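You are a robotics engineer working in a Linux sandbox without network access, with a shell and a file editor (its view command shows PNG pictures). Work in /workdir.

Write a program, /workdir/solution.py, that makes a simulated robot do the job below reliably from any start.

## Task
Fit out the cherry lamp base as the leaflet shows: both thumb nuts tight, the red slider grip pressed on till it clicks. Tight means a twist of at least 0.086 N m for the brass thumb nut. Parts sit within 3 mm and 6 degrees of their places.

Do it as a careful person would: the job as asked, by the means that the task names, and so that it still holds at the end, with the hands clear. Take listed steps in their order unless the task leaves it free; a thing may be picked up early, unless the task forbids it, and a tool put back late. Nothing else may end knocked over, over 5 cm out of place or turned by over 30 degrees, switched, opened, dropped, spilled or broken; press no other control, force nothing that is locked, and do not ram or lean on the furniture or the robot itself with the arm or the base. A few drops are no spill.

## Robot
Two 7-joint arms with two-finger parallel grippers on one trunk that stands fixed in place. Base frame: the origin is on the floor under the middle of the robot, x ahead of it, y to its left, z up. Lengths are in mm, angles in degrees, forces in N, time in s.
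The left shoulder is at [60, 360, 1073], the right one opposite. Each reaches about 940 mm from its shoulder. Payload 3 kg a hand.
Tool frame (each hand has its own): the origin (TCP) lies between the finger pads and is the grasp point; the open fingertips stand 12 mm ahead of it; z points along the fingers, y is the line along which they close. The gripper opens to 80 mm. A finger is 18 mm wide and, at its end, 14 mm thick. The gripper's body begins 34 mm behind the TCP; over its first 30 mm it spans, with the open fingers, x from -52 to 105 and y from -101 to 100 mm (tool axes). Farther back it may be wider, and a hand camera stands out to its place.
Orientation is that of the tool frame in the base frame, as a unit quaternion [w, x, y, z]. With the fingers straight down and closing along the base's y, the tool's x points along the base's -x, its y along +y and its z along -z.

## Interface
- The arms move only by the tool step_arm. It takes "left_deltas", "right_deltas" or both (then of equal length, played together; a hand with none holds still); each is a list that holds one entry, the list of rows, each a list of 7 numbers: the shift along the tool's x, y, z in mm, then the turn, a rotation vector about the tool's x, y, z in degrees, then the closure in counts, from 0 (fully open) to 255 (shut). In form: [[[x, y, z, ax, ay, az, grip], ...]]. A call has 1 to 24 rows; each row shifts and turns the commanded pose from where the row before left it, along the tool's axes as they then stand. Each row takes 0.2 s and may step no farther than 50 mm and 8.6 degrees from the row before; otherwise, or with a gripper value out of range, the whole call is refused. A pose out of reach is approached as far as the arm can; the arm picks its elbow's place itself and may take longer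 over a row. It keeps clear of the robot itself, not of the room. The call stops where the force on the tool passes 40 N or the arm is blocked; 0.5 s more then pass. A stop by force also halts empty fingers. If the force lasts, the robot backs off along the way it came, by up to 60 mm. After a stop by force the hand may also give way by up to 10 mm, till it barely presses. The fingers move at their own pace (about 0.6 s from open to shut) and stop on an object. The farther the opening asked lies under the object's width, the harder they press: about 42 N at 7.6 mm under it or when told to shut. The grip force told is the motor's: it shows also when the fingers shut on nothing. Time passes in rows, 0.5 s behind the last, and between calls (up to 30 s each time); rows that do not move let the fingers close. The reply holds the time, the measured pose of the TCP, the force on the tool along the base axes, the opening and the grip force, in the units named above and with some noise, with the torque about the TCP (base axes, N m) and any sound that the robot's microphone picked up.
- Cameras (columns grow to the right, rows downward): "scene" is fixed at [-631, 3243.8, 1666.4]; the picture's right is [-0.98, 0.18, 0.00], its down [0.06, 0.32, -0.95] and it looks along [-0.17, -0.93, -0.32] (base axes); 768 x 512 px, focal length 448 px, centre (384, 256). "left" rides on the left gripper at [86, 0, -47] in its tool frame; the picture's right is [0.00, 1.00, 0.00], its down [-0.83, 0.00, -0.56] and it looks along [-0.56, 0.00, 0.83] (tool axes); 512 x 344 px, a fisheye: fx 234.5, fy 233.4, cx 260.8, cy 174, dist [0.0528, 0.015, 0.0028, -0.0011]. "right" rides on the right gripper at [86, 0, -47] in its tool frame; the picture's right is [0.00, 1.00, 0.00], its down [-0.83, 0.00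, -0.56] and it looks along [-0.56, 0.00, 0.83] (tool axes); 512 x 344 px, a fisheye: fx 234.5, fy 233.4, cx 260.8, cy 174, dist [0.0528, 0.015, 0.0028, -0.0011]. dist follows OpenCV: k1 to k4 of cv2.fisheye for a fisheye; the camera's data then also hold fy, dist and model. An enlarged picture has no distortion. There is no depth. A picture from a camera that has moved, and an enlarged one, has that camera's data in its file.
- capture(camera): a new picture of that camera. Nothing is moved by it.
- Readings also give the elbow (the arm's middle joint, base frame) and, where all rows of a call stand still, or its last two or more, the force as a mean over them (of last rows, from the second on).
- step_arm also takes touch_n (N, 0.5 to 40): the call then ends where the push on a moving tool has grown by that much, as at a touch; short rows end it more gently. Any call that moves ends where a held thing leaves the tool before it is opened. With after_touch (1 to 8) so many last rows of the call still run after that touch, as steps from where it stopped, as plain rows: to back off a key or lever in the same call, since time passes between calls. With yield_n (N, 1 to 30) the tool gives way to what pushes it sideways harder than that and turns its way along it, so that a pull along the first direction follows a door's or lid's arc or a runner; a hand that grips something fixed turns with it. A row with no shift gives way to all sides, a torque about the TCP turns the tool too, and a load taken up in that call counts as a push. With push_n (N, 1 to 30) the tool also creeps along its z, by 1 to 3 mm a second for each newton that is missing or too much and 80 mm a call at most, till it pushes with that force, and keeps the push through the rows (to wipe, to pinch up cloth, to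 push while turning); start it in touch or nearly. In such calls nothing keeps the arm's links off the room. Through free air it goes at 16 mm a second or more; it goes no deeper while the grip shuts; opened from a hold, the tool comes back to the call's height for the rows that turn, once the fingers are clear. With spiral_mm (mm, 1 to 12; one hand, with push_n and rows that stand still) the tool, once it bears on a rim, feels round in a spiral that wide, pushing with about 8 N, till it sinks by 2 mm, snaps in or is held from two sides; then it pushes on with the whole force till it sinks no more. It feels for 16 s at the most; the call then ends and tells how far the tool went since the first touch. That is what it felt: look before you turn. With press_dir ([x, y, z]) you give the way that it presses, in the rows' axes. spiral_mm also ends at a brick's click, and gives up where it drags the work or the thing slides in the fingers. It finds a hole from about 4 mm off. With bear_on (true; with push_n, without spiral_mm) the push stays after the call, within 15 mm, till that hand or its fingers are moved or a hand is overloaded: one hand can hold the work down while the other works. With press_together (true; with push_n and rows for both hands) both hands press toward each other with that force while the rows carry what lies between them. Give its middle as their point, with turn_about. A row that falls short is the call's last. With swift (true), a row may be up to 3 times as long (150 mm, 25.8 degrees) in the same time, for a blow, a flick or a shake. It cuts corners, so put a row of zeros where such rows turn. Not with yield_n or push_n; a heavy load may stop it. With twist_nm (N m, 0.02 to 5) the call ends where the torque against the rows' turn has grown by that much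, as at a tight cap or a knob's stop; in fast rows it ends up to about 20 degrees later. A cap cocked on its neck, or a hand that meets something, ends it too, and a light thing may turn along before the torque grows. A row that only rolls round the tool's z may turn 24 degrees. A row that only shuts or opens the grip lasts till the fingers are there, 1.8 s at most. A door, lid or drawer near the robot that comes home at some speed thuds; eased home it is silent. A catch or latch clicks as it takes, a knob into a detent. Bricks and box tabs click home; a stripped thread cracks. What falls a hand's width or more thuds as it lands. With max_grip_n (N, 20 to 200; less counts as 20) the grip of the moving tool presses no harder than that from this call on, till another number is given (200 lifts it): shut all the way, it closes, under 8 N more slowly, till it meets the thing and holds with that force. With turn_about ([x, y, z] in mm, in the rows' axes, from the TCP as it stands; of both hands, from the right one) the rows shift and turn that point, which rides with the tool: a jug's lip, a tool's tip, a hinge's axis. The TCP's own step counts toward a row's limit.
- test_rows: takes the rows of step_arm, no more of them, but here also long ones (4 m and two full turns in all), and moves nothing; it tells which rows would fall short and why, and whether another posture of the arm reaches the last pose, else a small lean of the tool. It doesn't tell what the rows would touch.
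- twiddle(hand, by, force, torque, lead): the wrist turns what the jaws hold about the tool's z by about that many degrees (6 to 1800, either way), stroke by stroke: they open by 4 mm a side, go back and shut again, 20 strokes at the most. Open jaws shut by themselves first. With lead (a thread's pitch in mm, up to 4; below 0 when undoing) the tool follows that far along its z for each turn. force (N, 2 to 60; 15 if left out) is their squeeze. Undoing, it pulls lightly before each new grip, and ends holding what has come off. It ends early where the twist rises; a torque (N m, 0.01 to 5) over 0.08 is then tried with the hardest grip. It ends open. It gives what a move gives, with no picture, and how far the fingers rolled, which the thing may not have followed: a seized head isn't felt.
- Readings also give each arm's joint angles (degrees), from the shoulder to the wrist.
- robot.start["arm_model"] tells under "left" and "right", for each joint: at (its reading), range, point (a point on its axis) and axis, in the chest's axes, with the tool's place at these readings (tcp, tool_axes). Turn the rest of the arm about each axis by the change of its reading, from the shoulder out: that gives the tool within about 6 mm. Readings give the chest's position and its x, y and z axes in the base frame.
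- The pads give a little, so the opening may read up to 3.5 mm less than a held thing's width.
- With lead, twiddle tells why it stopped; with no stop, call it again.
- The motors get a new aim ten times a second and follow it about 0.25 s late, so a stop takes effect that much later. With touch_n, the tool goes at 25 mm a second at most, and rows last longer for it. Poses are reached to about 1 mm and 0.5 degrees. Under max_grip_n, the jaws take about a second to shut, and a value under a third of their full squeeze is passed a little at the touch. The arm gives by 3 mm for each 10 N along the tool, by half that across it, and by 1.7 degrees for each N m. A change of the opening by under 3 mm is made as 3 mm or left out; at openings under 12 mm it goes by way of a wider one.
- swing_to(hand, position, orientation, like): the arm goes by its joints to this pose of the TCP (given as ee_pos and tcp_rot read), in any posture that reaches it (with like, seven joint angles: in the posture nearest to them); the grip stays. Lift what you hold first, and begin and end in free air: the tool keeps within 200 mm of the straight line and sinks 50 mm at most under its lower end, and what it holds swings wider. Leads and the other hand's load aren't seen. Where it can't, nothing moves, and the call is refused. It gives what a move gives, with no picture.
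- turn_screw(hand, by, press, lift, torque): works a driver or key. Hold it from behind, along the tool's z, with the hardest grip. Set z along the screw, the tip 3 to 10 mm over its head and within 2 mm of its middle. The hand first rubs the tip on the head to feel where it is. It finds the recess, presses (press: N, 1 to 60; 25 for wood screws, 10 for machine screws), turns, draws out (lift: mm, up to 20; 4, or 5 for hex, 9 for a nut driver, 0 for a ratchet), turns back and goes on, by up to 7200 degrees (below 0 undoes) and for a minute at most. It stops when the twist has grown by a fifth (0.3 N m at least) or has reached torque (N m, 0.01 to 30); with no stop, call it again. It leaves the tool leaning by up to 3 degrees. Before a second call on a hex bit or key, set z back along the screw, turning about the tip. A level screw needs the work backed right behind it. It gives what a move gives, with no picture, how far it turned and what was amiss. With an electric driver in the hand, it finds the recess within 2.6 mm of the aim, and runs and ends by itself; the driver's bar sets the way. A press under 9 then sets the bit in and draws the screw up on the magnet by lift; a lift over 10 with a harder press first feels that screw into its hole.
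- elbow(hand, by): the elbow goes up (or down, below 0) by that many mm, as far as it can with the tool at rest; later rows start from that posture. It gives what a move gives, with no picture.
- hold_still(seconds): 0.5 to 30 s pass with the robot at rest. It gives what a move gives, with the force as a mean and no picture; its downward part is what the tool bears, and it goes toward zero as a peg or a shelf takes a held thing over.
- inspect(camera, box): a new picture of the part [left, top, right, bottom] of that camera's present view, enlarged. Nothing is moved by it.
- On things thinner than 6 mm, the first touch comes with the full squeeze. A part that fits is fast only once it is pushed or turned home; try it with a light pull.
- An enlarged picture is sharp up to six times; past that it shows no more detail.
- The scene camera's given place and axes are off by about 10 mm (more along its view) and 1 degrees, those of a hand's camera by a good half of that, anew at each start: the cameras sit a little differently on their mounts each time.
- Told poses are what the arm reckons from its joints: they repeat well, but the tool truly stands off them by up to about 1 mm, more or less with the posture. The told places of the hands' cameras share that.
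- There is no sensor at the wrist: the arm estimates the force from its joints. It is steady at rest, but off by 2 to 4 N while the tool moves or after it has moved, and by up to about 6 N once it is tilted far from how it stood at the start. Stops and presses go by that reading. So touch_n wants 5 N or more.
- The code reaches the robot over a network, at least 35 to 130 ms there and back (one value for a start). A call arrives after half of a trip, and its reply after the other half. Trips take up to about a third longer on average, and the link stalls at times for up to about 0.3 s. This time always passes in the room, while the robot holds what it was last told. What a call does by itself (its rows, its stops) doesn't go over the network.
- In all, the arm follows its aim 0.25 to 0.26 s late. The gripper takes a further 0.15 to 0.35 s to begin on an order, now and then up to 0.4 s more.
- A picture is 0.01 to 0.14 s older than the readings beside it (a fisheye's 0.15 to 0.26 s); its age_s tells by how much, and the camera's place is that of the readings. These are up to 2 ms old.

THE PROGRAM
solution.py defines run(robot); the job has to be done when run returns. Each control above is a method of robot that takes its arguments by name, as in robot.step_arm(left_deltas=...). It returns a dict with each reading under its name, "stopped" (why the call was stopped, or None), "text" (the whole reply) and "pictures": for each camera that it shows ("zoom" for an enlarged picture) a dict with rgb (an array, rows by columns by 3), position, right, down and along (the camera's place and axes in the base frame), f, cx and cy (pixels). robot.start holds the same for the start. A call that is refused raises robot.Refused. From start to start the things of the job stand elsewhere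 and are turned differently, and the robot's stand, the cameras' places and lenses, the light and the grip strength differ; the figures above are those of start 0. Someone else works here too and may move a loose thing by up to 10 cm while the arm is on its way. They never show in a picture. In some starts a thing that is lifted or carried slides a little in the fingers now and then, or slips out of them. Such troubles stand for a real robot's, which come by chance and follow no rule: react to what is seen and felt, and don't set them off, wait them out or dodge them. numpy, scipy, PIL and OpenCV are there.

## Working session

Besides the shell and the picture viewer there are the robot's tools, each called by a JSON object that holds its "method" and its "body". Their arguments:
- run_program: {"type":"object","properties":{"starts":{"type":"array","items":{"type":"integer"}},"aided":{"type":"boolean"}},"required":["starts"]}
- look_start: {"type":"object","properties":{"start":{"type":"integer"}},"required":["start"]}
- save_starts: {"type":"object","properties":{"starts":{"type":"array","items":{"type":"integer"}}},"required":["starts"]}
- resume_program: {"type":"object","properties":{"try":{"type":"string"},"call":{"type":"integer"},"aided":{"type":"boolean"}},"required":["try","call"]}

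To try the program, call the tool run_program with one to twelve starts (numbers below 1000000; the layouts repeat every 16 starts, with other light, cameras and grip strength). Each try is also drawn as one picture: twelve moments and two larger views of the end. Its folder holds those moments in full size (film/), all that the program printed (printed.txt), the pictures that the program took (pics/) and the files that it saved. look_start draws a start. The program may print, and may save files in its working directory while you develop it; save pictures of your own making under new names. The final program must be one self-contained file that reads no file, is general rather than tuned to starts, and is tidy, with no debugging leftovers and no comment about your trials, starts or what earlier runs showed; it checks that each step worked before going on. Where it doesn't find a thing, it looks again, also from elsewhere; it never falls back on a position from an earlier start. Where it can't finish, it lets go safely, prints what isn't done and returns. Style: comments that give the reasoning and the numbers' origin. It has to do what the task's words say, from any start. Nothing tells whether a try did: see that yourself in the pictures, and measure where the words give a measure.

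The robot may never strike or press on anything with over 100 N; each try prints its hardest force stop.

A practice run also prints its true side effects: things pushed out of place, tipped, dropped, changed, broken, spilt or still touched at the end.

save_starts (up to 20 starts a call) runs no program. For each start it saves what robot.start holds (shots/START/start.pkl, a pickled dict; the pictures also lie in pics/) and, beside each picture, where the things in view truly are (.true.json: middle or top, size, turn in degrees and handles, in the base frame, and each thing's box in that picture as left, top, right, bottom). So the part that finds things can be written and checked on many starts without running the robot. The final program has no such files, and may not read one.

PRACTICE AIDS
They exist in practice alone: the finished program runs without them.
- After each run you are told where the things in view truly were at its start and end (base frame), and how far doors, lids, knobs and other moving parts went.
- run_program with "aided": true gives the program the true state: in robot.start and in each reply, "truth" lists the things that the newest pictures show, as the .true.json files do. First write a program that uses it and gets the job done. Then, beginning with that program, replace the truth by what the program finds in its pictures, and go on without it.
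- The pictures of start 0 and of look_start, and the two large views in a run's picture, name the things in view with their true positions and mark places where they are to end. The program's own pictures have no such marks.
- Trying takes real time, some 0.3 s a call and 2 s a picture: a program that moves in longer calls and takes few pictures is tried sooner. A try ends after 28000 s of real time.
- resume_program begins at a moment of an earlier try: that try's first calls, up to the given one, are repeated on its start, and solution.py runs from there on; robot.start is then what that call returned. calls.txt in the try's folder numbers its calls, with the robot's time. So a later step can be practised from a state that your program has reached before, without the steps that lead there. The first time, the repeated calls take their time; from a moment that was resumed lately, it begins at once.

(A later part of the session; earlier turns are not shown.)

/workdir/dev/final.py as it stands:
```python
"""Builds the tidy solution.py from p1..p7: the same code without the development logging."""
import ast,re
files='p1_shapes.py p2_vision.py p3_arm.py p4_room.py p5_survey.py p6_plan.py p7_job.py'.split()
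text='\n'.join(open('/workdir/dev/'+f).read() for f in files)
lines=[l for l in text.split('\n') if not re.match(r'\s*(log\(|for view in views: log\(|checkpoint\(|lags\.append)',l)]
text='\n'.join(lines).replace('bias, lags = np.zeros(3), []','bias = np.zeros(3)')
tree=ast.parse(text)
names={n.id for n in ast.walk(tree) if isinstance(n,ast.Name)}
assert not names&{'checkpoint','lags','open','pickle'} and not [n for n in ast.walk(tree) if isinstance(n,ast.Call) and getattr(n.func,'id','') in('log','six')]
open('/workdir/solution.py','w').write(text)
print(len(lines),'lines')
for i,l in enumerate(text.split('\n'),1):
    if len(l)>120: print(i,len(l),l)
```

```bash
cd /workdir/dev; for s in 114 123; do echo == $s; grep -E "check |twiddle .*twist|HEARD|press|stroke|TROUBLE" ../runs/052_start$s/log.txt | cut -c1-170; done; for s in 113 120 123; do echo == $s; grep -B4 -A1 TROUBLE ../runs/052_start$s/log.txt | cut -c1-170;  grep result ../runs/052_start$s/log.txt; done
```

```text
== 114
[171 c126] check pocket liner 0.4 [-0.28 -0.45 -0.05  0.29 -0.08 -0.13] True #9
[222 c171] check dimmer module 0.7 [-0.03 -0.14 -0.36 -0.33  0.03 -0.13] True #15
[262 c209] check dimmer insert 0.84 [ 0.02  0.2   0.68 -0.    0.34 -0.2 ] True #21
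[306 c247] check switch plate 0.64 [-0.42 -0.12 -0.3   0.5  -0.34  0.01] True #27
[520 c296] twiddle 83.0 the twist at the wrist rose to the torque asked for [ 0.1 -0.8] [ 0.  -0.  16.9]
[535 c301] twiddle 2.0 the twist at the wrist rose to the torque asked for [ 0.1 -0.8] [ 0.2  0.1 17.2]
[538 c303] stroke 14.6 28.8
[545 c309] check thumb nut 0.72 [ 0.02 -0.12  0.55 -0.18 -0.08  0.  ] True #33
[559 c319] checkpoint TROUBLE the fingers closed to 0.0 mm on the thumb nut, not to 15.8
[833 c391] twiddle 64.0 the twist at the wrist rose to the torque asked for [-0.2  0.3] [-0.1 -0.1 17. ]
[848 c396] twiddle 2.0 the twist at the wrist rose to the torque asked for [-0.6  0.9] [ 0.1 -0.2 16.6]
[852 c398] stroke 14.6 29.3
[858 c405] check thumb nut 0.73 [ 0.11  0.11  0.71  0.16  0.06 -0.  ] True #44
[904 c448]    HEARD: snap
[904 c448] press 16 True [-12.6, -4.4, 26.3] [-0.1  0.1 -1.4]
[912 c455] check slider grip 0.72 [-0.46  0.22  0.25 -0.26 -0.62  0.31] True #52
[958 c493] check pierced dome 0.59 [ 0.65  0.6   0.59  0.18  0.2  -0.  ] True #58
== 123
[102 c66] checkpoint TROUBLE the fingers closed to 0.0 mm on the pocket liner, not to 42.6
[212 c130] check pocket liner 0.39 [ 0.37 -0.18  0.26  0.33  0.01  0.02] True #11
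[260 c175] check dimmer module 0.6 [-0.71 -0.17 -0.42  0.15 -0.13 -0.14] True #17
[355 c244] check dimmer insert 0.74 [-1.12  0.17  0.33 -0.36 -0.14  0.  ] True #26
[398 c282] check switch plate 0.65 [-0.15 -0.36  0.3   0.24 -0.27  0.2 ] True #32
[612 c331] twiddle 64.0 the twist at the wrist rose to the torque asked for [ 0.  -0.3] [-0.2 -0.3 17. ]
[627 c336] twiddle 1.0 the twist at the wrist rose to the torque asked for [-0.1 -0.2] [-0.1  0.  17. ]
[631 c338] stroke 14.7 38.3
[636 c344] check thumb nut 0.76 [ 0.21 -0.01  0.48  0.02  0.07 -0.  ] True #38
[891 c421] twiddle 83.0 the twist at the wrist rose to the torque asked for [ 0.7 -0.8] [ 0.1  0.1 16.9]
[906 c426] twiddle 0.0 the twist at the wrist rose to the torque asked for [ 0.  -0.1] [ 0.3  0.1 17.5]
[909 c428] stroke 14.7 38.3
[915 c434] check thumb nut 0.72 [-0.25 -0.26  0.03 -0.06 -0.27 -0.  ] True #47
[953 c468]    HEARD: snap
[953 c468] press 16 True [-10.7, -3.1, 26.2] [-0.3  0.1 -1.1]
[960 c475] check slider grip 0.83 [-1.04  0.09  1.1  -0.2  -0.11 -0.41] True #54
[1004 c513] check pierced dome 0.56 [-0.48  0.02  0.58  0.44 -0.07  0.  ] True #60
== 113
[58 c53] plan pocket liner right merit 11.0 w 42.6 cost 0.0 at [ 0.  0. 30.] leans 0 0 yaws 11 81 clear [12.  3.] elbow [0. 0.] to seat
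[73 c57] sight pocket liner 0.57 [ 0.17  0.17 -0.11 -0.    0.    0.05] #1
[79 c62] down [ 0.2 -0.1  0.6] [0.9, 0.3, 1.3] 0.4 -0.4 0.3
[81 c64] closed 0.0 42.6 22.9
[81 c64] checkpoint TROUBLE the fingers closed to 0.0 mm on the pocket liner, not to 42.6
[104 c81] hunt pocket liner 0.66 161 [ 561.96 -123.7   740.21   -0.46   -0.15    9.5 ] 0 True True
[104 c81] result pocket liner 161 0.66 [ 561.92 -123.59  740.3     0.      0.      9.5 ] 0
== 120
[58 c53] found thumb nut 0.98@[ 596.7 -287.2  740.4]
[58 c53] plan pocket liner left merit 8.7 w 67.0 cost 0.0 at [-0. -1. 31.] leans 10 10 yaws 25 -90 clear [12. 12.] elbow [0. 0.] to (array([752.,  -8.]), 0)
[90 c58] sight pocket liner 0.5 [-0.16 -0.22 -0.25  0.   -0.   -0.02] #1
[95 c61] down [-0.3 -0.3  6.9] [1.7, -2.9, 6.9] 2.7 3.9
[95 c61] checkpoint TROUBLE the fingers landed 7 mm too high at the pocket liner
[119 c78] hunt pocket liner 0.56 116 [787.56  99.49 740.63   0.32  -0.37 -67.58] 0 True True
--
[388 c281] down [-0.  -0.8 -0.3] [0.2, 0.7, 1.3] 0.5 -0.0 0.3
[391 c283] closed 14.7 15.8 29.1
[392 c285] load thumb nut 0.8 [ 0.19 -0.1   0.26  0.01  0.03  0.  ] 14.7 w 0.03 0.7 #34
[395 c287]    STOP: step_arm stopped in row 5 (right hand): the held thing left the tool; the commanded pose is now the
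[396 c288] checkpoint TROUBLE the right hand was stopped on its way up: stopped in row 5 (right hand): the held thing left the tool; the commanded pose is now the measure
[419 c305] hunt thumb nut 0.41 24 [652.13 -80.49 741.14  -0.63  -3.34 -72.88] 3 True True
[119 c78] result pocket liner 117 0.56 [787.46  99.47 740.3    0.     0.   -67.58] 0
[419 c305] result thumb nut 26 0.5 [651.73 -80.15 740.3   -0.    -0.   -91.05] 0
== 123
[60 c53] plan pocket liner left merit 8.7 w 42.6 cost 0.0 at [ 0.  0. 30.] leans 0 0 yaws 176 150 clear [ 8. 12.] elbow [0. 0.] to (array([682.,  63.]), 0)
[92 c59] sight pocket liner 0.54 [-0.7  -0.02 -0.1   0.    0.01  0.04] #1
[99 c64] down [0.2 0.1 0.3] [0.1, -1.5, 1.5] -0.1 0.5 -0.5
[102 c66] closed 0.0 42.6 29.6
[102 c66] checkpoint TROUBLE the fingers closed to 0.0 mm on the pocket liner, not to 42.6
[133 c86] hunt pocket liner 0.65 156 [691.73  78.85 740.91  -0.09  -0.5   -2.78] 1 True True
[133 c86] result pocket liner 156 0.66 [691.61  78.88 740.3    0.     0.    -2.78] 0
```

View /workdir/runs/052_start123/film.png

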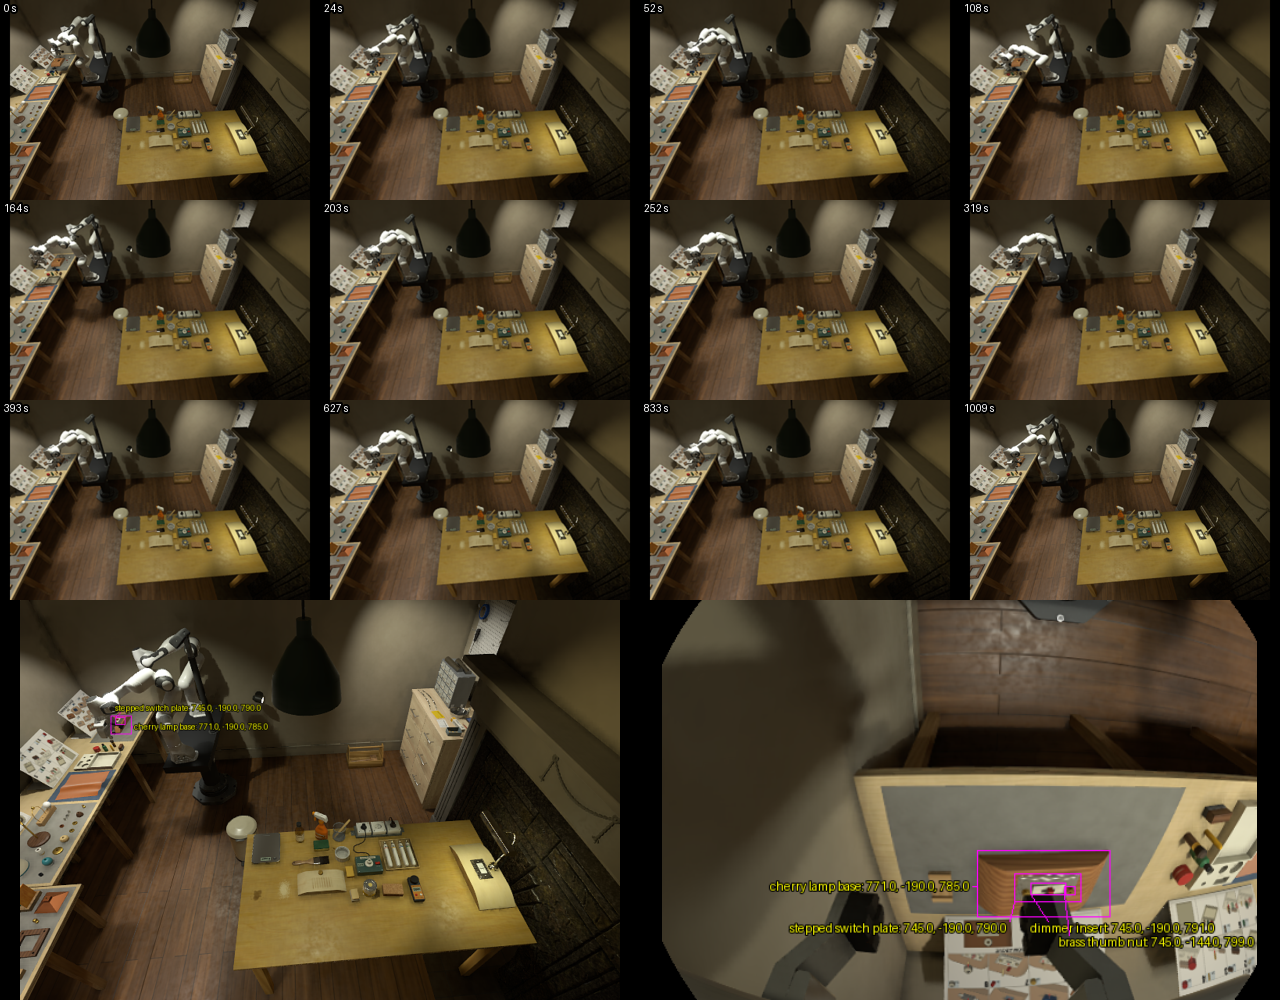

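```bash
cd /workdir/dev && cat > last.py <<'EOF'
"""last.py RUN start..: montage of the second-last picture (look at the base after the dome) of each try -> v.png"""
import sys,glob,cv2,numpy as np
run=sys.argv[1]; ims=[]
for s in sys.argv[2:]:
    f=sorted(glob.glob(f'/workdir/runs/{run}_start{s}/pics/*zoom*.png'))[-2]
    im=cv2.imread(f)[::-1,::-1]; im=cv2.resize(im,(480,480),interpolation=cv2.INTER_AREA)
    im=np.ascontiguousarray((255*(im/255)**0.7).astype(np.uint8)); cv2.putText(im,s,(8,28),0,0.9,(0,255,255),2); ims.append(im)
while len(ims)%min(3,len(ims)): ims.append(ims[0]*0)
n=min(3,len(ims)); cv2.imwrite('v.png',np.vstack([np.hstack(ims[i:i+n]) for i in range(0,len(ims),n)]))
EOF
ls ../runs/052_start114/pics | tail -4; python last.py 052 114 123
```

```text
541_zoom.json
541_zoom.png
542_zoom.json
542_zoom.png
```

View /workdir/dev/v.png

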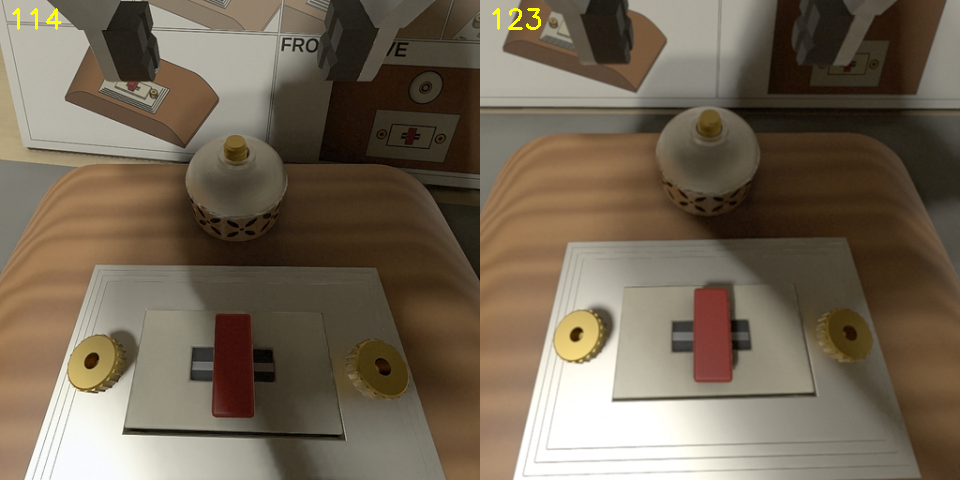

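```bash
cd /workdir/dev && rm -f ../runs/*/hunt*.pkl; python final.py && sed -n 1,390p ../solution.py
```

```text
2301 lines
"""Fit out the cherry lamp base in the leaflet's order.

Liner into the pocket, dimmer module on the studs, insert over the module, switch plate,
two thumb nuts, slider grip, dome on the post.

Everything is found by laying wire models of the parts over the hand cameras' pictures:
sharp edges survive the arms' deep shadows and the colour casts, which brightness does not.
Lengths are in mm, angles in degrees, poses are 4 x 4 matrices in the base frame.
"""
from collections import namedtuple
from itertools import product

import cv2
import numpy as np
from scipy import ndimage
from scipy.spatial import cKDTree
from scipy.spatial.transform import Rotation

inv = np.linalg.inv
norm = np.linalg.norm


class Trouble(Exception):
    """A step did not work; the text says what was seen or felt."""


class Refusal(Trouble):
    """The robot refused a call; nothing has moved."""


class Missing(Trouble):
    """A part was looked for all over the bench, from several sides, and not found."""


# ------------------------------------------------------------------------------ poses

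def turn(vector):
    return cv2.Rodrigues(np.radians(np.asarray(vector, float)))[0]


def turn_vector(matrix):
    return Rotation.from_matrix(matrix).as_rotvec(degrees=True)


def frame(place=(0, 0, 0), axes=np.eye(3)):
    pose = np.eye(4)
    pose[:3, :3], pose[:3, 3] = axes, place
    return pose


def flat(x, y, z, yaw=0.0):
    return frame((x, y, z), turn((0, 0, yaw)))


def nudge(six):
    """The pose given by a shift and a rotation vector."""
    return frame(six[:3], turn(six[3:]))


def apply(pose, points):
    return np.asarray(points, float) @ pose[:3, :3].T + pose[:3, 3]


def raised(pose, by):
    return frame((0, 0, by)) @ pose


def upright(poses):
    """Frames with the same origins and y axes, turned about y till z is as near vertical as can be."""
    across = poses[..., :3, 1]
    level = np.cross(across, (0, 0, 1)) + 1e-9
    level /= norm(level, axis=-1, keepdims=True)
    result = np.array(poses)
    result[..., :3, 0], result[..., :3, 2] = level, np.cross(level, across)
    return result


def backed(hands, by):
    """Hands drawn upward, square to the line of their pads, so that the fingers graze nothing between them."""
    result = np.array(hands)
    result[..., :3, 3] += by * upright(hands)[..., :3, 2]
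    return result


def yaw_of(pose):
    return np.degrees(np.arctan2(pose[1, 0] - pose[0, 1], pose[0, 0] + pose[1, 1]))


def heading_of(vector):
    return np.degrees(np.arctan2(vector[1], vector[0]))


def tilt_of(pose):
    return np.degrees(np.arccos(np.clip(pose[..., 2, 2], -1, 1)))


def wrap(angle, period=360.0):
    return (angle + period / 2) % period - period / 2


def hand_down(place, yaw=0.0, lean=0.0):
    """Fingers down, the camera looking toward `yaw`, the fingers swung that way by `lean`."""
    return frame(place, turn((0, 0, yaw)) @ turn((0, -lean, 0)) @ np.diag([-1.0, 1, -1]))


# ------------------------------------------------------------------------------ wire models

class Shape:
    """Short pieces of edge, five points each, and the solids that can hide them."""

    ALONG = np.linspace(0.15, 0.85, 5)

    def __init__(self):
        self.pieces, self.boxes, self.cylinders = [], [], []
        self.slopes = []        # points of upper faces that the solids only roughly follow

    def line(self, start, end, step=6.0):
        start, end = np.array(start, float), np.array(end, float)
        count = max(1, round(norm(end - start) / step))
        share = (np.arange(count)[:, None] + self.ALONG) / count
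        self.pieces += list(start + share[..., None] * (end - start))

    def outline(self, hx, hy, z, step=6.0):
        corners = [(-hx, -hy, z), (hx, -hy, z), (hx, hy, z), (-hx, hy, z)]
        for i in range(4):
            self.line(corners[i - 1], corners[i], step)

    def uprights(self, hx, hy, low, high, step=6.0):
        for x in (-hx, hx):
            for y in (-hy, hy):
                self.line((x, y, low), (x, y, high), step)

    def ring(self, radius, z, count, x=0.0, y=0.0):
        angle = (np.arange(count)[:, None] + self.ALONG) / count * 2 * np.pi
        self.pieces += list(np.stack(
            [x + radius * np.cos(angle), y + radius * np.sin(angle), z + 0 * angle], -1))

    def solid(self, low, high):
        self.boxes.append(np.sort([low, high], axis=0).astype(float))

    def block(self, hx, hy, low, high, step=6.0):
        self.outline(hx, hy, low, step)
        self.outline(hx, hy, high, step)
        self.uprights(hx, hy, low, high, step)
        self.solid((-hx, -hy, low), (hx, hy, high))

    def walls(self, hx, hy, inner_x, inner_y, low, high):
        for side in (-1, 1):
            self.solid((side * inner_x, -hy, low), (side * hx, hy, high))
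            self.solid((-hx, side * inner_y, low), (hx, side * hy, high))

    def cylinder(self, radius, low, high, side_pieces, x=0.0, y=0.0):
        self.cylinders.append((x, y, radius, low, high, side_pieces))

    def add(self, other, place):
        self.pieces += [piece + place for piece in other.pieces]
        self.boxes += [box + place for box in other.boxes]
        for x, y, radius, low, high, count in other.cylinders:
            self.cylinder(radius, low + place[2], high + place[2], count, x + place[0], y + place[1])

    def edges(self, eye):
        """All pieces, with the cylinders' flanks as they appear from `eye`."""
        pieces = list(self.pieces)
        for x, y, radius, low, high, count in self.cylinders:
            toward = np.arctan2(eye[1] - y, eye[0] - x)
            aside = np.arccos(min(radius / np.hypot(eye[0] - x, eye[1] - y), 1))
            z = low + (high - low) * (np.arange(count)[:, None] + self.ALONG) / max(count, 1)
            for angle in (toward - aside, toward + aside):
                pieces += list(np.stack([x + radius * np.cos(angle) + 0 * z,
                                         y + radius * np.sin(angle) + 0 * z, z], -1))
        return np.reshape(pieces, (-1, len(self.ALONG), 3))

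    def hides(self, points, eye, grow=-0.35):
        """Which points a solid screens from `eye`; shrunk a little, it spares its own edges."""
        ray = eye - points
        ray = np.where(abs(ray) < 1e-6, 1e-6, ray)
        hidden = np.zeros(points.shape[:-1], bool)
        for low, high in self.boxes:
            a, b = (low - grow - points) / ray, (high + grow - points) / ray
            hidden |= np.minimum(a, b).max(-1).clip(0) < np.maximum(a, b).min(-1).clip(None, 1)
        for x, y, radius, low, high, _ in self.cylinders:
            off = points[..., :2] - (x, y)
            square, mixed = (ray[..., :2] ** 2).sum(-1), (off * ray[..., :2]).sum(-1)
            root = np.sqrt((mixed ** 2 - square * ((off ** 2).sum(-1) - (radius + grow) ** 2)).clip(0))
            a, b = (low - grow - points[..., 2]) / ray[..., 2], (high + grow - points[..., 2]) / ray[..., 2]
            enter = np.maximum((-mixed - root) / square, np.minimum(a, b)).clip(0)
            hidden |= enter < np.minimum((root - mixed) / square, np.maximum(a, b)).clip(None, 1)
        return hidden

    def tops(self, step=5.0):
        """Points on the upper faces of the solids, for keeping the hand clear of them."""
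        points = list(self.slopes)
        for low, high in self.boxes:
            xs, ys = (np.linspace(low[i], high[i], int((high[i] - low[i]) / step) + 2) for i in (0, 1))
            points += [(x, y, high[2]) for x in xs for y in ys]
        for x, y, radius, _, high, _ in self.cylinders:
            points += [(x + r * np.cos(a), y + r * np.sin(a), high)
                       for r in (radius / 2, radius) for a in np.arange(0, 2 * np.pi, min(step / r, 1))]
        return np.array(points)


# The sizes below are those of the kit, measured by triangulation to about 0.2 mm.
# A part's origin is the middle of its underside.
BENCH_Z = 740.3
MAT_HALF = (190.0, 292.5)
BENCH_FRONT, BENCH_END = -210.0, -337.5     # from the mat's middle; a wall abuts that end
BASE_HEIGHT = 45.3
STUD_X, STUD_TOP = 46.1, 12.0
POST_Y, POST_TOP = 76.1, 44.4
PLATE_STEPS = ((63.9, 39.6, 1.9), (60.6, 36.5, 3.8), (57.2, 33.3, 5.7), (53.9, 30.1, 7.5))
PLATE_REST = 11.8                           # the plate waits on a block of this height


def bench_shape():
    """The grey mat and the bench's corner; x points away from the bench's front."""
    shape = Shape()
    shape.outline(*MAT_HALF, 0, 25)
    shape.line((BENCH_FRONT, BENCH_END, 0), (BENCH_FRONT, 400, 0), 25)
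    shape.line((BENCH_FRONT, BENCH_END, 0), (250, BENCH_END, 0), 25)
    return shape


def base_shape():
    """Origin in the middle of the pocket's mouth, x along the studs, y toward the post."""
    shape = Shape()
    pocket_x, pocket_y, front, back = 34.25, 22.2, -53.8, 106.1
    profile = ((85, 0), (100, -6), (120, -19), (139.7, -37))
    shape.outline(pocket_x, pocket_y, -29.5)
    shape.uprights(pocket_x, pocket_y, -29.5, 0)
    shape.solid((-pocket_x, -pocket_y, -BASE_HEIGHT), (pocket_x, pocket_y, -30))
    for side in (-1, 1):
        shape.line((-pocket_x, side * pocket_y, 0), (pocket_x, side * pocket_y, 0))
        shape.line((side * 56.4, -12, 0), (side * 56.4, 12, 0))
        for other in (-1, 1):
            shape.line((side * pocket_x, other * 12, 0), (side * pocket_x, other * pocket_y, 0))
            shape.line((side * pocket_x, other * 12, 0), (side * 56.4, other * 12, 0))
        shape.cylinder(2.05, -1.5, STUD_TOP, 3, side * STUD_X)
        shape.ring(1.75, STUD_TOP, 6, side * STUD_X)
        shape.line((side * 139.7, front, -37), (side * 139.7, back, -37), 16)
        shape.solid((side * pocket_x, front, -BASE_HEIGHT), (side * 92, back, -1.5))
        for x, z in profile[1:]:
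            shape.solid((side * 85, front, -BASE_HEIGHT), (side * x, back, z))
        for x in np.arange(85, 140, 1.4):
            z = np.interp(x, *np.transpose(profile))
            shape.slopes += [(side * x, y, z) for y in np.arange(front, back, 1.4)]
    for y, pocket_side in ((front, -pocket_y), (back, pocket_y)):
        shape.line((-82, y, 0), (82, y, 0), 10)
        shape.line((-139, y, -BASE_HEIGHT), (139, y, -BASE_HEIGHT), 20)
        shape.solid((-85, y, -BASE_HEIGHT), (85, pocket_side, 0))
    shape.cylinder(4.9, 0, POST_TOP, 6, 0, POST_Y)
    shape.ring(4.4, POST_TOP, 10, 0, POST_Y)
    shape.ring(4.9, 0, 10, 0, POST_Y)
    return shape


def liner_shape():
    shape = Shape()
    for hx, hy, z in ((33.5, 21.3, 0), (33.5, 21.3, 26.5), (30.5, 18.6, 26.5)):
        shape.outline(hx, hy, z)
    shape.uprights(33.4, 21.2, 0, 26.5)
    shape.walls(33.5, 21.3, 30.5, 18.6, 0, 26.5)
    shape.solid((-33.5, -21.3, 0), (33.5, 21.3, 2))
    return shape


def module_shape():
    shape = Shape()
    shape.block(28.1, 16.1, 0, 19.5)            # housing
    shape.block(28.0, 12.06, 21.8, 30.8)        # head
    shape.block(1.9, 4.0, 30.8, 39.4, 4)        # slider stem
    shape.outline(14.1, 1.3, 30.8)              # its track
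    shape.outline(55.0, 10.8, 21.8)             # yoke
    shape.solid((-55, -10.8, 20.3), (55, 10.8, 21.8))
    for side in (-1, 1):
        shape.ring(2.87, 21.8, 8, side * STUD_X)
    return shape


def stem_shape():
    """What shows of the slider's stem through the insert, in the lamp base's frame."""
    shape = Shape()
    shape.outline(1.9, 4.0, 17.6, 2)
    shape.uprights(1.9, 4.0, 11, 17.6, 2)
    shape.solid((-1.9, -4.0, 9), (1.9, 4.0, 17.6))
    return shape


def insert_shape():
    shape = Shape()
    for hx, hy, z in ((33.4, 17.2, 0), (33.4, 17.2, 9.9), (29.3, 13.3, 0)):     # it is hollow underneath
        shape.outline(hx, hy, z)
    shape.uprights(33.4, 17.2, 0, 9.9)
    for z in (8.8, 9.9):
        shape.outline(14.0, 4.8, z, 4)
    shape.walls(33.4, 17.2, 29.3, 13.3, 0, 9.9)
    shape.solid((-33.4, -17.2, 8.8), (33.4, 17.2, 9.9))
    return shape


def plate_shape():
    shape = Shape()
    for hx, hy, z in PLATE_STEPS:
        shape.outline(hx, hy, z, 8)
        shape.walls(hx, hy, 34.2, 18.05, 0, z)
    shape.outline(34.2, 18.05, 7.5, 4)
    shape.outline(34.2, 18.05, 0)
    for side, z in product((-1, 1), (0, 7.5)):
        shape.ring(2.84, z, 10, side * STUD_X)
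    return shape


def nut_shape():
    shape = Shape()
    shape.cylinder(7.9, 0, 10.7, 3)
    for radius, z, count in ((7.8, 0, 14), (2.33, 0, 10), (7.25, 10.7, 14), (2.33, 10.7, 10)):
        shape.ring(radius, z, count)
    return shape


def grip_shape():
    shape = Shape()
    shape.block(5.67, 13.07, 0.28, 12.42, 4)        # its rounded edges show 0.28 mm inside its faces
    shape.outline(2.6, 4.7, 0, 2)       # the socket for the stem
    return shape


def dome_shape():
    shape = Shape()
    shape.cylinder(23.7, 0, 22.5, 4)
    for radius, z in ((19, 29), (13, 33.5), (8.1, 37)):
        shape.cylinder(radius, 22.5, z, 0)
    for radius, z in ((23.7, 0), (24.2, 22.6), (5.65, 37.1)):       # foot, shoulder and hole
        shape.ring(radius, z, 22)
    return shape


def finger_shape(opening):
    """Both fingers in the tool frame, with the edges that face the hand's camera."""
    shape = Shape()
    for side in (-1, 1):
        def at(x, outward, z):
            return x, side * (opening / 2 + outward), z
        shape.line(at(9, 9.4, -6), at(9, 9.4, 8), 3)            # black pad against grey finger
        shape.line(at(9, 14.2, -6), at(9, 14.2, 8), 3)          # finger's back
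        shape.line(at(9, 2, 8.75), at(9, 13, 8.75), 3)          # tip
        shape.line(at(-9, 1, -5.95), at(-9, 8, -5.95), 2.5)     # pad's far upper edge
        shape.line(at(-9, 0.33, -5.5), at(-9, 0.33, -0.5), 2.5)
        shape.solid(at(-9, 0, -6), at(9, 14.2, 9.5))
        shape.solid(at(-10, 7, -16), at(10, 21, -6))
        shape.solid(at(-11, 12, -36), at(11, 27, -16))
    return shape


class Body:
    """A wire model at a pose."""

    def __init__(self, shape, pose=None):
        self.shape, self.pose = shape, pose

    def hides(self, points, eye, grow=-0.35):
        back = inv(self.pose)
        return self.shape.hides(apply(back, points), apply(back, eye), grow)

    def edges(self, eye):
        return self.shape.edges(apply(inv(self.pose), eye))

    def tops(self, step=1.4):
        return apply(self.pose, self.shape.tops(step))

    def outline(self, margin):
        """Points of its edges, moved outward by `margin`."""
        points = apply(self.pose, np.array(self.shape.pieces)[:, 2])
        return np.concatenate([points + step for step in margin * np.r_[np.eye(3)[:2], -np.eye(3)[:2]]])


class Pivoted:
    """A body whose pose is that of another frame, in which the wire model stands at `inner`."""

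    def __init__(self, shape, pose, inner):
        self.shape, self.pose, self.inner = shape, pose, inner

    def hides(self, points, eye, grow=-0.35):
        return Body(self.shape, self.pose @ self.inner).hides(points, eye, grow)

    def edges(self, eye):
        return apply(self.inner, Body(self.shape, self.pose @ self.inner).edges(eye))



# ------------------------------------------------------------------------------ pictures
```

```bash
cd /workdir/dev && sed -n 390,790p ../solution.py
```

```text
# ------------------------------------------------------------------------------ pictures

BINS = 12       # edge directions that the coarse searches tell apart


class View:
    """A picture of a hand's camera. Its pose follows the arm's latest calibration."""

    def __init__(self, picture, arm, opening):
        self.data, self.arm, self.rgb = picture, arm, picture["rgb"]
        u, _, vt = np.linalg.svd(np.column_stack([picture[k] for k in ("right", "down", "along")]))
        self.told = frame(picture["position"], u @ vt)
        self.opening, self.size = opening, np.array(self.rgb.shape[1::-1])
        # In the logarithm an edge is as strong in shadow as in light; 12 damps the darkest grain.
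        self.log = cv2.GaussianBlur(np.log(self.rgb.astype(np.float32) + 12), (0, 0), 0.8)

    @property
    def pose(self):
        return self.told @ self.arm.camera_error

    @property
    def tool(self):
        return self.told @ inv(self.arm.camera_mount)

    def fingers(self):
        return Body(finger_shape(self.opening), self.tool)

    def pixels(self, seen):
        """Column and row of points given in the camera's frame."""
        x, y, z = seen[..., 0], seen[..., 1], seen[..., 2]
        data = self.data
        if "dist" in data:
            radius = np.hypot(x, y) + 1e-9
            angle = np.arctan2(radius, z)
            scale = angle * np.polyval([*data["dist"][::-1], 1], angle ** 2) / radius
        else:
            scale = 1 / np.maximum(z, 1e-3)
        return np.stack([data["f"] * scale * x + data["cx"],
                         data.get("fy", data["f"]) * scale * y + data["cy"]], -1) - 0.5

    def project(self, points):
        return self.pixels(apply(inv(self.pose), points))

    def inside(self, pixels, border=3):
        return ((pixels > border) & (pixels < self.size - 1 - border)).all(-1)

    def sees(self, points, bodies):
        eye = self.pose[:3, 3]
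        seen = self.inside(self.project(points)) & ~self.fingers().hides(points, eye, 0.7)
        for body in bodies:
            seen &= ~body.hides(points, eye)
        return seen

    def sample(self, image, pixels):
        table = pixels.reshape(-1, pixels.shape[-2], 2).astype(np.float32)
        values = cv2.remap(image, table, None, cv2.INTER_LINEAR, borderMode=cv2.BORDER_REPLICATE)
        return values.reshape(*pixels.shape[:-1], -1)

    def colours(self, points, bodies):
        points = points[self.sees(points, bodies)]
        return self.sample(self.log, self.project(points)[None])[0] if len(points) else np.zeros((0, 3))

    def crossings(self, pieces, reach):
        """For each piece (in pixels): its normal, and the offset and weight of the edges across it."""
        along = pieces[:, -1] - pieces[:, 0]
        along /= norm(along, axis=1, keepdims=True) + 1e-9
        normal = np.c_[-along[:, 1], along[:, 0]]
        steps = np.arange(-max(reach, 10) - 2, max(reach, 10) + 3)
        profile = self.sample(self.log, pieces[:, :, None] + steps[:, None] * normal[:, None, None]).mean(1)
        slope = norm(profile[:, 2:] - profile[:, :-2], axis=-1) / 2
        before, here, after = slope[:, :-2], slope[:, 1:-1], slope[:, 2:]
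        offset = steps[2:-2] + 0.5 * (before - after) / np.minimum(before - 2 * here + after, -1e-9)
        # An edge counts once it stands out of the grain around it, and no more for being harsh.
        grain = np.maximum(3.5 * np.percentile(slope, 35, axis=1, keepdims=True), 0.01)
        peak = (here >= before) & (here > after) & (abs(steps[2:-2]) <= reach)
        return normal, np.where(peak, offset, 0), peak * here ** 2 / (here ** 2 + grain ** 2)


def edge_field(log, floor=0.02):
    """Sharp edges as vectors of doubled angle, about 1 long; soft shadows give next to nothing."""
    fine = log - cv2.GaussianBlur(log, (0, 0), 3)
    gx, gy = (cv2.Sobel(fine, cv2.CV_32F, *order, scale=1 / 8) for order in ((1, 0), (0, 1)))
    xx, yy, xy = (cv2.GaussianBlur(cv2.transform(p, np.ones((1, 3))), (0, 0), 0.7)
                  for p in (gx * gx, gy * gy, gx * gy))
    total = xx + yy
    level = total + floor ** 2 + 0.7 * cv2.GaussianBlur(total, (0, 0), 2.5)
    return np.dstack([xx - yy, 2 * xy]) / level[..., None] * 1.4


def direction_maps(field):
    angles = np.arange(BINS) * 2 * np.pi / BINS
    return [field[..., 0] * np.float32(np.cos(a)) + field[..., 1] * np.float32(np.sin(a)) for a in angles]


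def direction_bin(along):
    return np.round((np.arctan2(along[..., 1], along[..., 0]) / np.pi + 0.5) * BINS).astype(int) % BINS


class Fit:
    """Moves one unknown pose, or a few, till the wire models lie on the pictures' edges.

    `free` pairs each body to be fitted with the spread of its pose (x, y, z and three turns,
    in its own axes). `others` only hide edges. With `camera`, the spread of the camera's
    error, that is fitted too, and the fingers in `finger_views` serve as a known target.
    """

    def __init__(self, views, free, others=(), camera=None, finger_views=()):
        self.views, self.finger_views = list(views), list(finger_views)
        self.bodies = [body for body, _ in free]
        self.screens = self.bodies + list(others)
        self.arm = None if camera is None else (self.views + self.finger_views)[0].arm
        self.origins = [body.pose for body in self.bodies] + ([self.arm.camera_error] if self.arm else [])
        self.spread = np.array([spread for _, spread in free] + ([camera] if self.arm else []), float)
        self.state = np.zeros(self.spread.shape)      # in spreads, from the origins
        self.support = np.zeros(len(self.bodies) + 1)
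        self.evidence = np.zeros(len(self.bodies) + 1)      # pieces borne out beyond chance

    def put(self, state):
        self.state = state
        poses = [origin @ nudge(six) for origin, six in zip(self.origins, state * self.spread)]
        for body, pose in zip(self.bodies, poses):
            body.pose = pose
        if self.arm:
            self.arm.camera_error = poses[-1]

    def visible(self):
        """Yields view, body's number (-1 for the fingers), body and its pieces that show."""
        for view in self.views:
            for number, body in enumerate(self.bodies):
                pieces = body.edges(view.pose[:3, 3])
                pieces = pieces[view.sees(apply(body.pose, pieces[:, ::2]), self.screens).all(1)]
                if len(pieces):
                    yield view, number, body, pieces
        for view in self.finger_views:
            body = view.fingers()
            pieces = np.array(body.shape.pieces)
            pieces = pieces[view.inside(view.project(apply(body.pose, pieces))).all(1)]
            if len(pieces):
                yield view, -1, body, pieces

    def linear(self, view, number, body, points):
        """The points in the camera's frame, and how they move with each unknown."""
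        to_camera = inv(view.pose) @ body.pose
        seen = apply(to_camera, points)
        rates = np.zeros((*self.spread.shape, *seen.shape))

        def twists(p):
            return np.array([np.broadcast_to(e, p.shape) for e in np.eye(3)]
                            + [np.radians(np.cross(e, p)) for e in np.eye(3)])
        if number >= 0:
            rates[number] = twists(points) @ to_camera[:3, :3].T
        if self.arm:
            rates[-1] = -twists(seen)
        return seen, (rates * self.spread[..., None, None]).reshape(-1, *seen.shape)

    def step(self, reach):
        """One round: look `reach` pixels across each piece, then narrow in on the edges found."""
        rates, offsets, weights, owners = [], [], [], []
        for view, number, body, pieces in self.visible():
            normal, offset, weight = view.crossings(view.project(apply(body.pose, pieces)), reach)
            seen, moves = self.linear(view, number, body, pieces[:, 2])
            rates.append(((view.pixels(seen + 0.01 * moves) - view.pixels(seen)) * normal).sum(-1).T * 100)
            offsets.append(offset)
            weights.append(weight)
            owners += [number] * len(pieces)
        if not rates:
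            self.support[:] = 0
            return
        rate, offset, weight = (np.concatenate(a) for a in (rates, offsets, weights))
        rows, change = np.arange(len(rate)), np.zeros(rate.shape[1])
        for width in np.geomspace(max(reach / 2.5, 1.3), max(reach / 6, 1.0), 6):
            likely = weight * np.exp(-0.5 * ((offset - (rate @ change)[:, None]) / width) ** 2)
            best = likely.argmax(1)
            # Neighbouring pieces share their errors, so each counts as good to two widths only.
            trust = likely[rows, best] / (2 * width) ** 2
            change = np.linalg.solve(rate.T @ (trust[:, None] * rate) + np.eye(len(change)),
                                     rate.T @ (trust * offset[rows, best]) - self.state.ravel())
        self.put(self.state + change.reshape(self.state.shape))
        for number in range(-1, len(self.bodies)):
            mine = likely[rows, best][np.equal(owners, number)]
            self.support[number] = mine.sum() / (len(mine) + 2)
            self.evidence[number] = (mine - 0.25).sum()

    def refine(self, reach=8):
        """Returns the share of the first body's edges (else the fingers') that the pictures bear out."""
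        while reach > 4:
            self.step(int(reach))
            reach *= 0.6
        self.step(4)
        self.step(3)
        return self.support[0]

    def search(self, draws=3000, keep=5):
        """Like refine, for a first guess that may be off by more than the gaps between edges."""
        random = np.random.default_rng(0)
        start = self.state
        trials = random.normal(size=(draws, self.state.size)) * random.uniform(0.2, 1.2, (draws, 1))
        looks, widest = [], 0
        for view, number, body, pieces in self.visible():
            seen, moves = self.linear(view, number, body, pieces[:, 2])
            ends = view.project(apply(body.pose, pieces[:, ::4]))
            wander = norm(np.median(norm(view.pixels(seen + moves) - view.pixels(seen), axis=-1), axis=1))
            shrink = max(1.0, wander / 10)      # the search runs where a spread is 10 pixels at most
            small = cv2.resize(view.log, None, fx=1 / shrink, fy=1 / shrink, interpolation=cv2.INTER_AREA)
            maps = np.array([cv2.GaussianBlur(cv2.dilate(m, np.ones((3, 3))), (0, 0), 1)
                             for m in direction_maps(edge_field(small))])
            looks.append((view, seen, moves, direction_bin(ends[:, 1] - ends[:, 0]), maps, shrink))
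            widest = max(widest, shrink)

        def score(trials):
            total = -0.1 * (trials ** 2).sum(1)
            for view, seen, moves, bins, maps, shrink in looks:
                cells = ((view.pixels(seen + np.tensordot(trials, moves, 1)) + 0.5) / shrink).astype(int)
                total += maps[bins, cells[..., 1].clip(0, maps.shape[1] - 1),
                              cells[..., 0].clip(0, maps.shape[2] - 1)].sum(1)
            return total
        leaders = trials[np.argsort(-score(trials))[:keep * 4]]
        for size in (0.3, 0.2, 0.1, 0.05):
            near = leaders[:, None] + size * random.normal(size=(len(leaders), 60, leaders.shape[1]))
            near[:, 0] = leaders
            scores = score(near.reshape(-1, leaders.shape[1])).reshape(len(leaders), -1)
            leaders = near[np.arange(len(leaders)), scores.argmax(1)]
        results = []
        for trial in [0 * leaders[0], *leaders[np.argsort(-scores.max(1))[:keep]]]:
            self.put(start + trial.reshape(start.shape))
            support = self.refine(max(6, 2.5 * widest))
            results.append((support - 0.003 * (self.state ** 2).sum(), self.state))
        self.put(max(results, key=lambda result: result[0])[1])
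        return self.refine(4)


class Plan:
    """A level grid on which pictures are laid at any height, as if seen from straight above."""

    COARSE = 8      # the projection is worked out for every eighth cell and interpolated

    def __init__(self, pose, x_range, y_range, cell):
        self.cell = cell
        self.pose = pose @ frame((x_range[0], y_range[0], 0))
        self.size = tuple(int((b - a) / cell / self.COARSE + 1) * self.COARSE for a, b in (x_range, y_range))
        self.cache = {}

    def place(self, column, row, z):
        return apply(self.pose, np.stack(np.broadcast_arrays(column * self.cell, row * self.cell, z), -1))

    def lay(self, view, z, screens=()):
        """The picture's logarithm on the grid at height z, and where it is valid."""
        column, row = np.meshgrid(*(np.arange(0, n, self.COARSE) + (self.COARSE - 1) / 2 for n in self.size))
        points = self.place(column, row, z)
        pixels = view.project(points)
        valid = view.inside(pixels, 8) & ~view.fingers().hides(points, view.pose[:3, 3], 4)
        for body in screens:
            valid &= ~body.hides(points, view.pose[:3, 3])
        table = cv2.resize(pixels.clip(-999, 1999).astype(np.float32), self.size)
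        return (cv2.remap(view.log, table, None, cv2.INTER_LINEAR, borderMode=cv2.BORDER_REPLICATE),
                cv2.resize(valid.astype(np.float32), self.size) > 0.9)

    def maps(self, views, z, screens):
        """Edges at height z, averaged over the views: those of other heights don't line up."""
        if z not in self.cache:
            total, count = np.zeros((*self.size[::-1], 2), np.float32), np.full(self.size[::-1], 0.3, np.float32)
            for view in views:
                image, valid = self.lay(view, z, screens)
                if valid.any():
                    x, y, w, h = cv2.boundingRect(valid.astype(np.uint8))
                    part = np.s_[y:y + h, x:x + w]
                    total[part] += edge_field(image[part]) * valid[part][..., None]
                    count += valid
            self.cache[z] = cv2.GaussianBlur(total / count[..., None], (0, 0), 0.8)
        return direction_maps(self.cache[z])

    def matches(self, views, shape, z, yaws, count, screens=()):
        """The likeliest poses of a shape that stands level with its origin at height z."""
        pieces = np.array(shape.pieces)
        pieces = pieces[(np.ptp(pieces[..., 2], axis=1) < 0.1)
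                        & ~shape.hides(pieces[:, 2], np.array([0, 0, 1e4]))]
        levels = np.round((pieces[:, 2, 2] + z) / 2).astype(int) * 2
        pad = int(norm(pieces[:, 2, :2], axis=1).max() / self.cell) + 2
        maps = {level: [cv2.copyMakeBorder(m, *[pad] * 4, cv2.BORDER_CONSTANT)
                        for m in self.maps(views, level, screens)] for level in set(levels)}
        width, height = self.size
        best, best_yaw = np.full((height, width), -1, np.float32), np.zeros((height, width), np.float32)
        for yaw in yaws:
            turned = pieces @ turn((0, 0, yaw)).T
            cells = np.round(turned[:, 2, :2] / self.cell).astype(int) + pad
            score = np.zeros_like(best)
            for (x, y), way, level in zip(cells, direction_bin(turned[:, -1] - turned[:, 0]), levels):
                score += maps[level][way][y:y + height, x:x + width]
            best_yaw[score > best] = yaw
            best = np.maximum(best, score)
        found = []
        for _ in range(count):
            row, column = np.unravel_index(best.argmax(), best.shape)
            pose = self.pose @ flat(column * self.cell, row * self.cell, z, best_yaw[row, column])
            found.append((float(best[row, column]) / len(pieces), pose))
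            cv2.circle(best, (int(column), int(row)), max(4, pad // 3), -1, -1)
        return found


class Hunt:
    """Finds a shape that may lie any way up, from the edges that the known bodies don't account for."""

    FACES = ((0, 0, 0),) * 4 + ((90, 0, 0), (-90, 0, 0), (0, 90, 0), (0, -90, 0), (180, 0, 0), (180, 0, 0))

    def __init__(self, views, shape, known):
        self.shape, self.looks = shape, []
        self.points = np.array(shape.pieces)[:, 2]
        self.middle = (self.points.min(0) + self.points.max(0)) / 2
        self.random = np.random.default_rng(0)
        for view in views:
            unknown = np.ones(view.log.shape[:2], np.float32)
            for body in known:
                pieces = apply(body.pose, body.edges(view.pose[:3, 3]))
                if not len(pieces):
                    continue
                ends = view.project(pieces[view.sees(pieces[:, ::2], known).all(1)][:, ::4])
                cv2.polylines(unknown, list((1.22 * ends - 0.22 * ends[:, ::-1]).round().astype(np.int32)), False, 0, 4)
            small, unknown = (cv2.resize(image, None, fx=0.5, fy=0.5, interpolation=cv2.INTER_AREA)
                              for image in (view.log, unknown))
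            maps = np.array([cv2.GaussianBlur(cv2.dilate(m, np.ones((3, 3))), (0, 0), 1.2)
                             for m in direction_maps(edge_field(small) * unknown[..., None])])
            self.looks.append((view, np.pad(maps, ((0, 0), (1, 1), (1, 1)))))

    def scores(self, axes, places):
        """How well the shape, turned to `axes`, meets the edges with its middle at each of the places."""
        total = np.zeros(len(places))
        for view, maps in self.looks:
            eye = (view.pose[:3, 3] - places.mean(0)) @ axes + self.middle
            pieces = self.shape.edges(eye)
            pieces = pieces[~self.shape.hides(pieces[:, 2], eye)]
            pieces = (pieces[np.linspace(0, len(pieces) - 1, 32).astype(int)] - self.middle) @ axes.T
            ends = view.project(pieces[:, ::4] + places.mean(0))
            seen = apply(inv(view.pose), places)[:, None] + pieces[:, 2] @ view.pose[:3, :3]
            cells = (view.pixels(seen.astype(np.float32)) / 2 + 1.25).astype(int)
            total += maps[direction_bin(ends[:, 1] - ends[:, 0]), cells[..., 1].clip(0, maps.shape[1] - 1),
                          cells[..., 0].clip(0, maps.shape[2] - 1)].mean(1)
        return total / len(self.looks)

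    def best(self, axes, places):
        scores = self.scores(axes, places)
        return scores.max(), axes, places[scores.argmax()]

    def search(self, places, ground, draws=1500):
        """The likeliest poses: each face in turn lies on the ground, or is tipped up from it."""
        random, leaders = self.random, []
        for draw in range(draws):
            tipped = random.normal(size=3) * (1, 1, 0) * random.choice((0, 10, 20))
            axes = turn(tipped) @ turn((0, 0, random.uniform(0, 360))) @ turn(self.FACES[draw % len(self.FACES)])
            points = (self.points[::len(self.points) // 60 + 1] - self.middle) @ axes.T
            rest = (ground(places[:, None] + points) - points[:, 2]).max(1)
            leaders.append(self.best(axes, np.c_[places[:, :2], rest]))
        around = np.array(list(product((-1, 0, 1), repeat=3)))
        for keep, size in ((120, 3.0), (60, 2.0), (30, 1.5), (20, 1.0), (12, 0.7)):
            leaders = sorted(leaders, key=lambda leader: -leader[0])[:keep]
            for i in list(range(keep)) * 12:
                _, axes, place = leaders[i]
                trial = self.best(turn(random.normal(size=3) * 2 * size) @ axes, place + size * around)
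                leaders[i] = max(leaders[i], trial, key=lambda leader: leader[0])
        return [frame(place - axes @ self.middle, axes) for _, axes, place in leaders]

    def turned_over(self, pose):
        """The pose, and those in which the shape is turned over on the spot."""
        return [pose @ frame(self.middle, turn(face)) @ frame(-self.middle) for face in set(self.FACES)]


def stereo(first, second):
    """Points on the things that two pictures, taken a step apart, both show."""
    focal, width, height = 260.0, 720, 420
    step = second.pose[:3, 3] - first.pose[:3, 3]
    across = step / norm(step)
    down = np.cross(first.pose[:3, 2], across)
    down /= norm(down)
    axes = np.column_stack([across, down, np.cross(across, down)])
    column, row = np.meshgrid(np.arange(width) - width / 2, np.arange(height) - height / 2)
    rays = np.dstack([column / focal, row / focal, 1 + 0 * row]) @ axes.T
    images, valid = [], []
    for view in (first, second):
        eye = view.pose[:3, 3]
        far = eye + 500 * cv2.resize(rays, None, fx=1 / 4, fy=1 / 4)
        pixels = view.project(far)
        fine = view.log - cv2.GaussianBlur(view.log, (0, 0), 4)     # drops the arm's moving shadow
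        fine += 1.5 * (fine - fine.mean(2, keepdims=True))          # some things differ in hue only
        image = cv2.remap(fine, cv2.resize(pixels.astype(np.float32), (width, height)), None, cv2.INTER_LINEAR)
        shows = view.inside(pixels, 6) & ~view.fingers().hides(far, eye, 5)
        valid.append(cv2.resize(shows.astype(np.float32), (width, height)) > 0.99)
        images.append((128 + 100 * np.tanh(image * valid[-1][..., None] / 0.15)).astype(np.uint8))
    matcher = cv2.StereoSGBM_create(minDisparity=16, numDisparities=96, blockSize=5, P1=600, P2=3600,
                                    disp12MaxDiff=1, preFilterCap=40, uniquenessRatio=15,
                                    speckleWindowSize=30, speckleRange=1, mode=cv2.STEREO_SGBM_MODE_HH)
    shift = matcher.compute(*images).astype(np.float32) / 16
    # Only where both pictures show the same edge across the step is the depth really measured.
    table = np.dstack([column + width / 2 - shift, row + height / 2]).astype(np.float32)
    a, b = (cv2.Sobel(image, cv2.CV_32F, 1, 0) for image in images)
    b = cv2.remap(b, table, None, cv2.INTER_LINEAR)
    ab, aa, bb = (cv2.GaussianBlur(p.sum(2), (0, 0), 1.5) for p in (a * b, a * a, b * b))
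    good = (shift > 17) & valid[0] & (2 * ab > 0.8 * (aa + bb + 2 * np.median(aa[valid[0]])))
    good &= cv2.remap(valid[1].astype(np.uint8), table, None, cv2.INTER_NEAREST) > 0
    return first.pose[:3, 3] + rays[good] * (focal * norm(step) / shift[good, None])


# ------------------------------------------------------------------------------ arms
```

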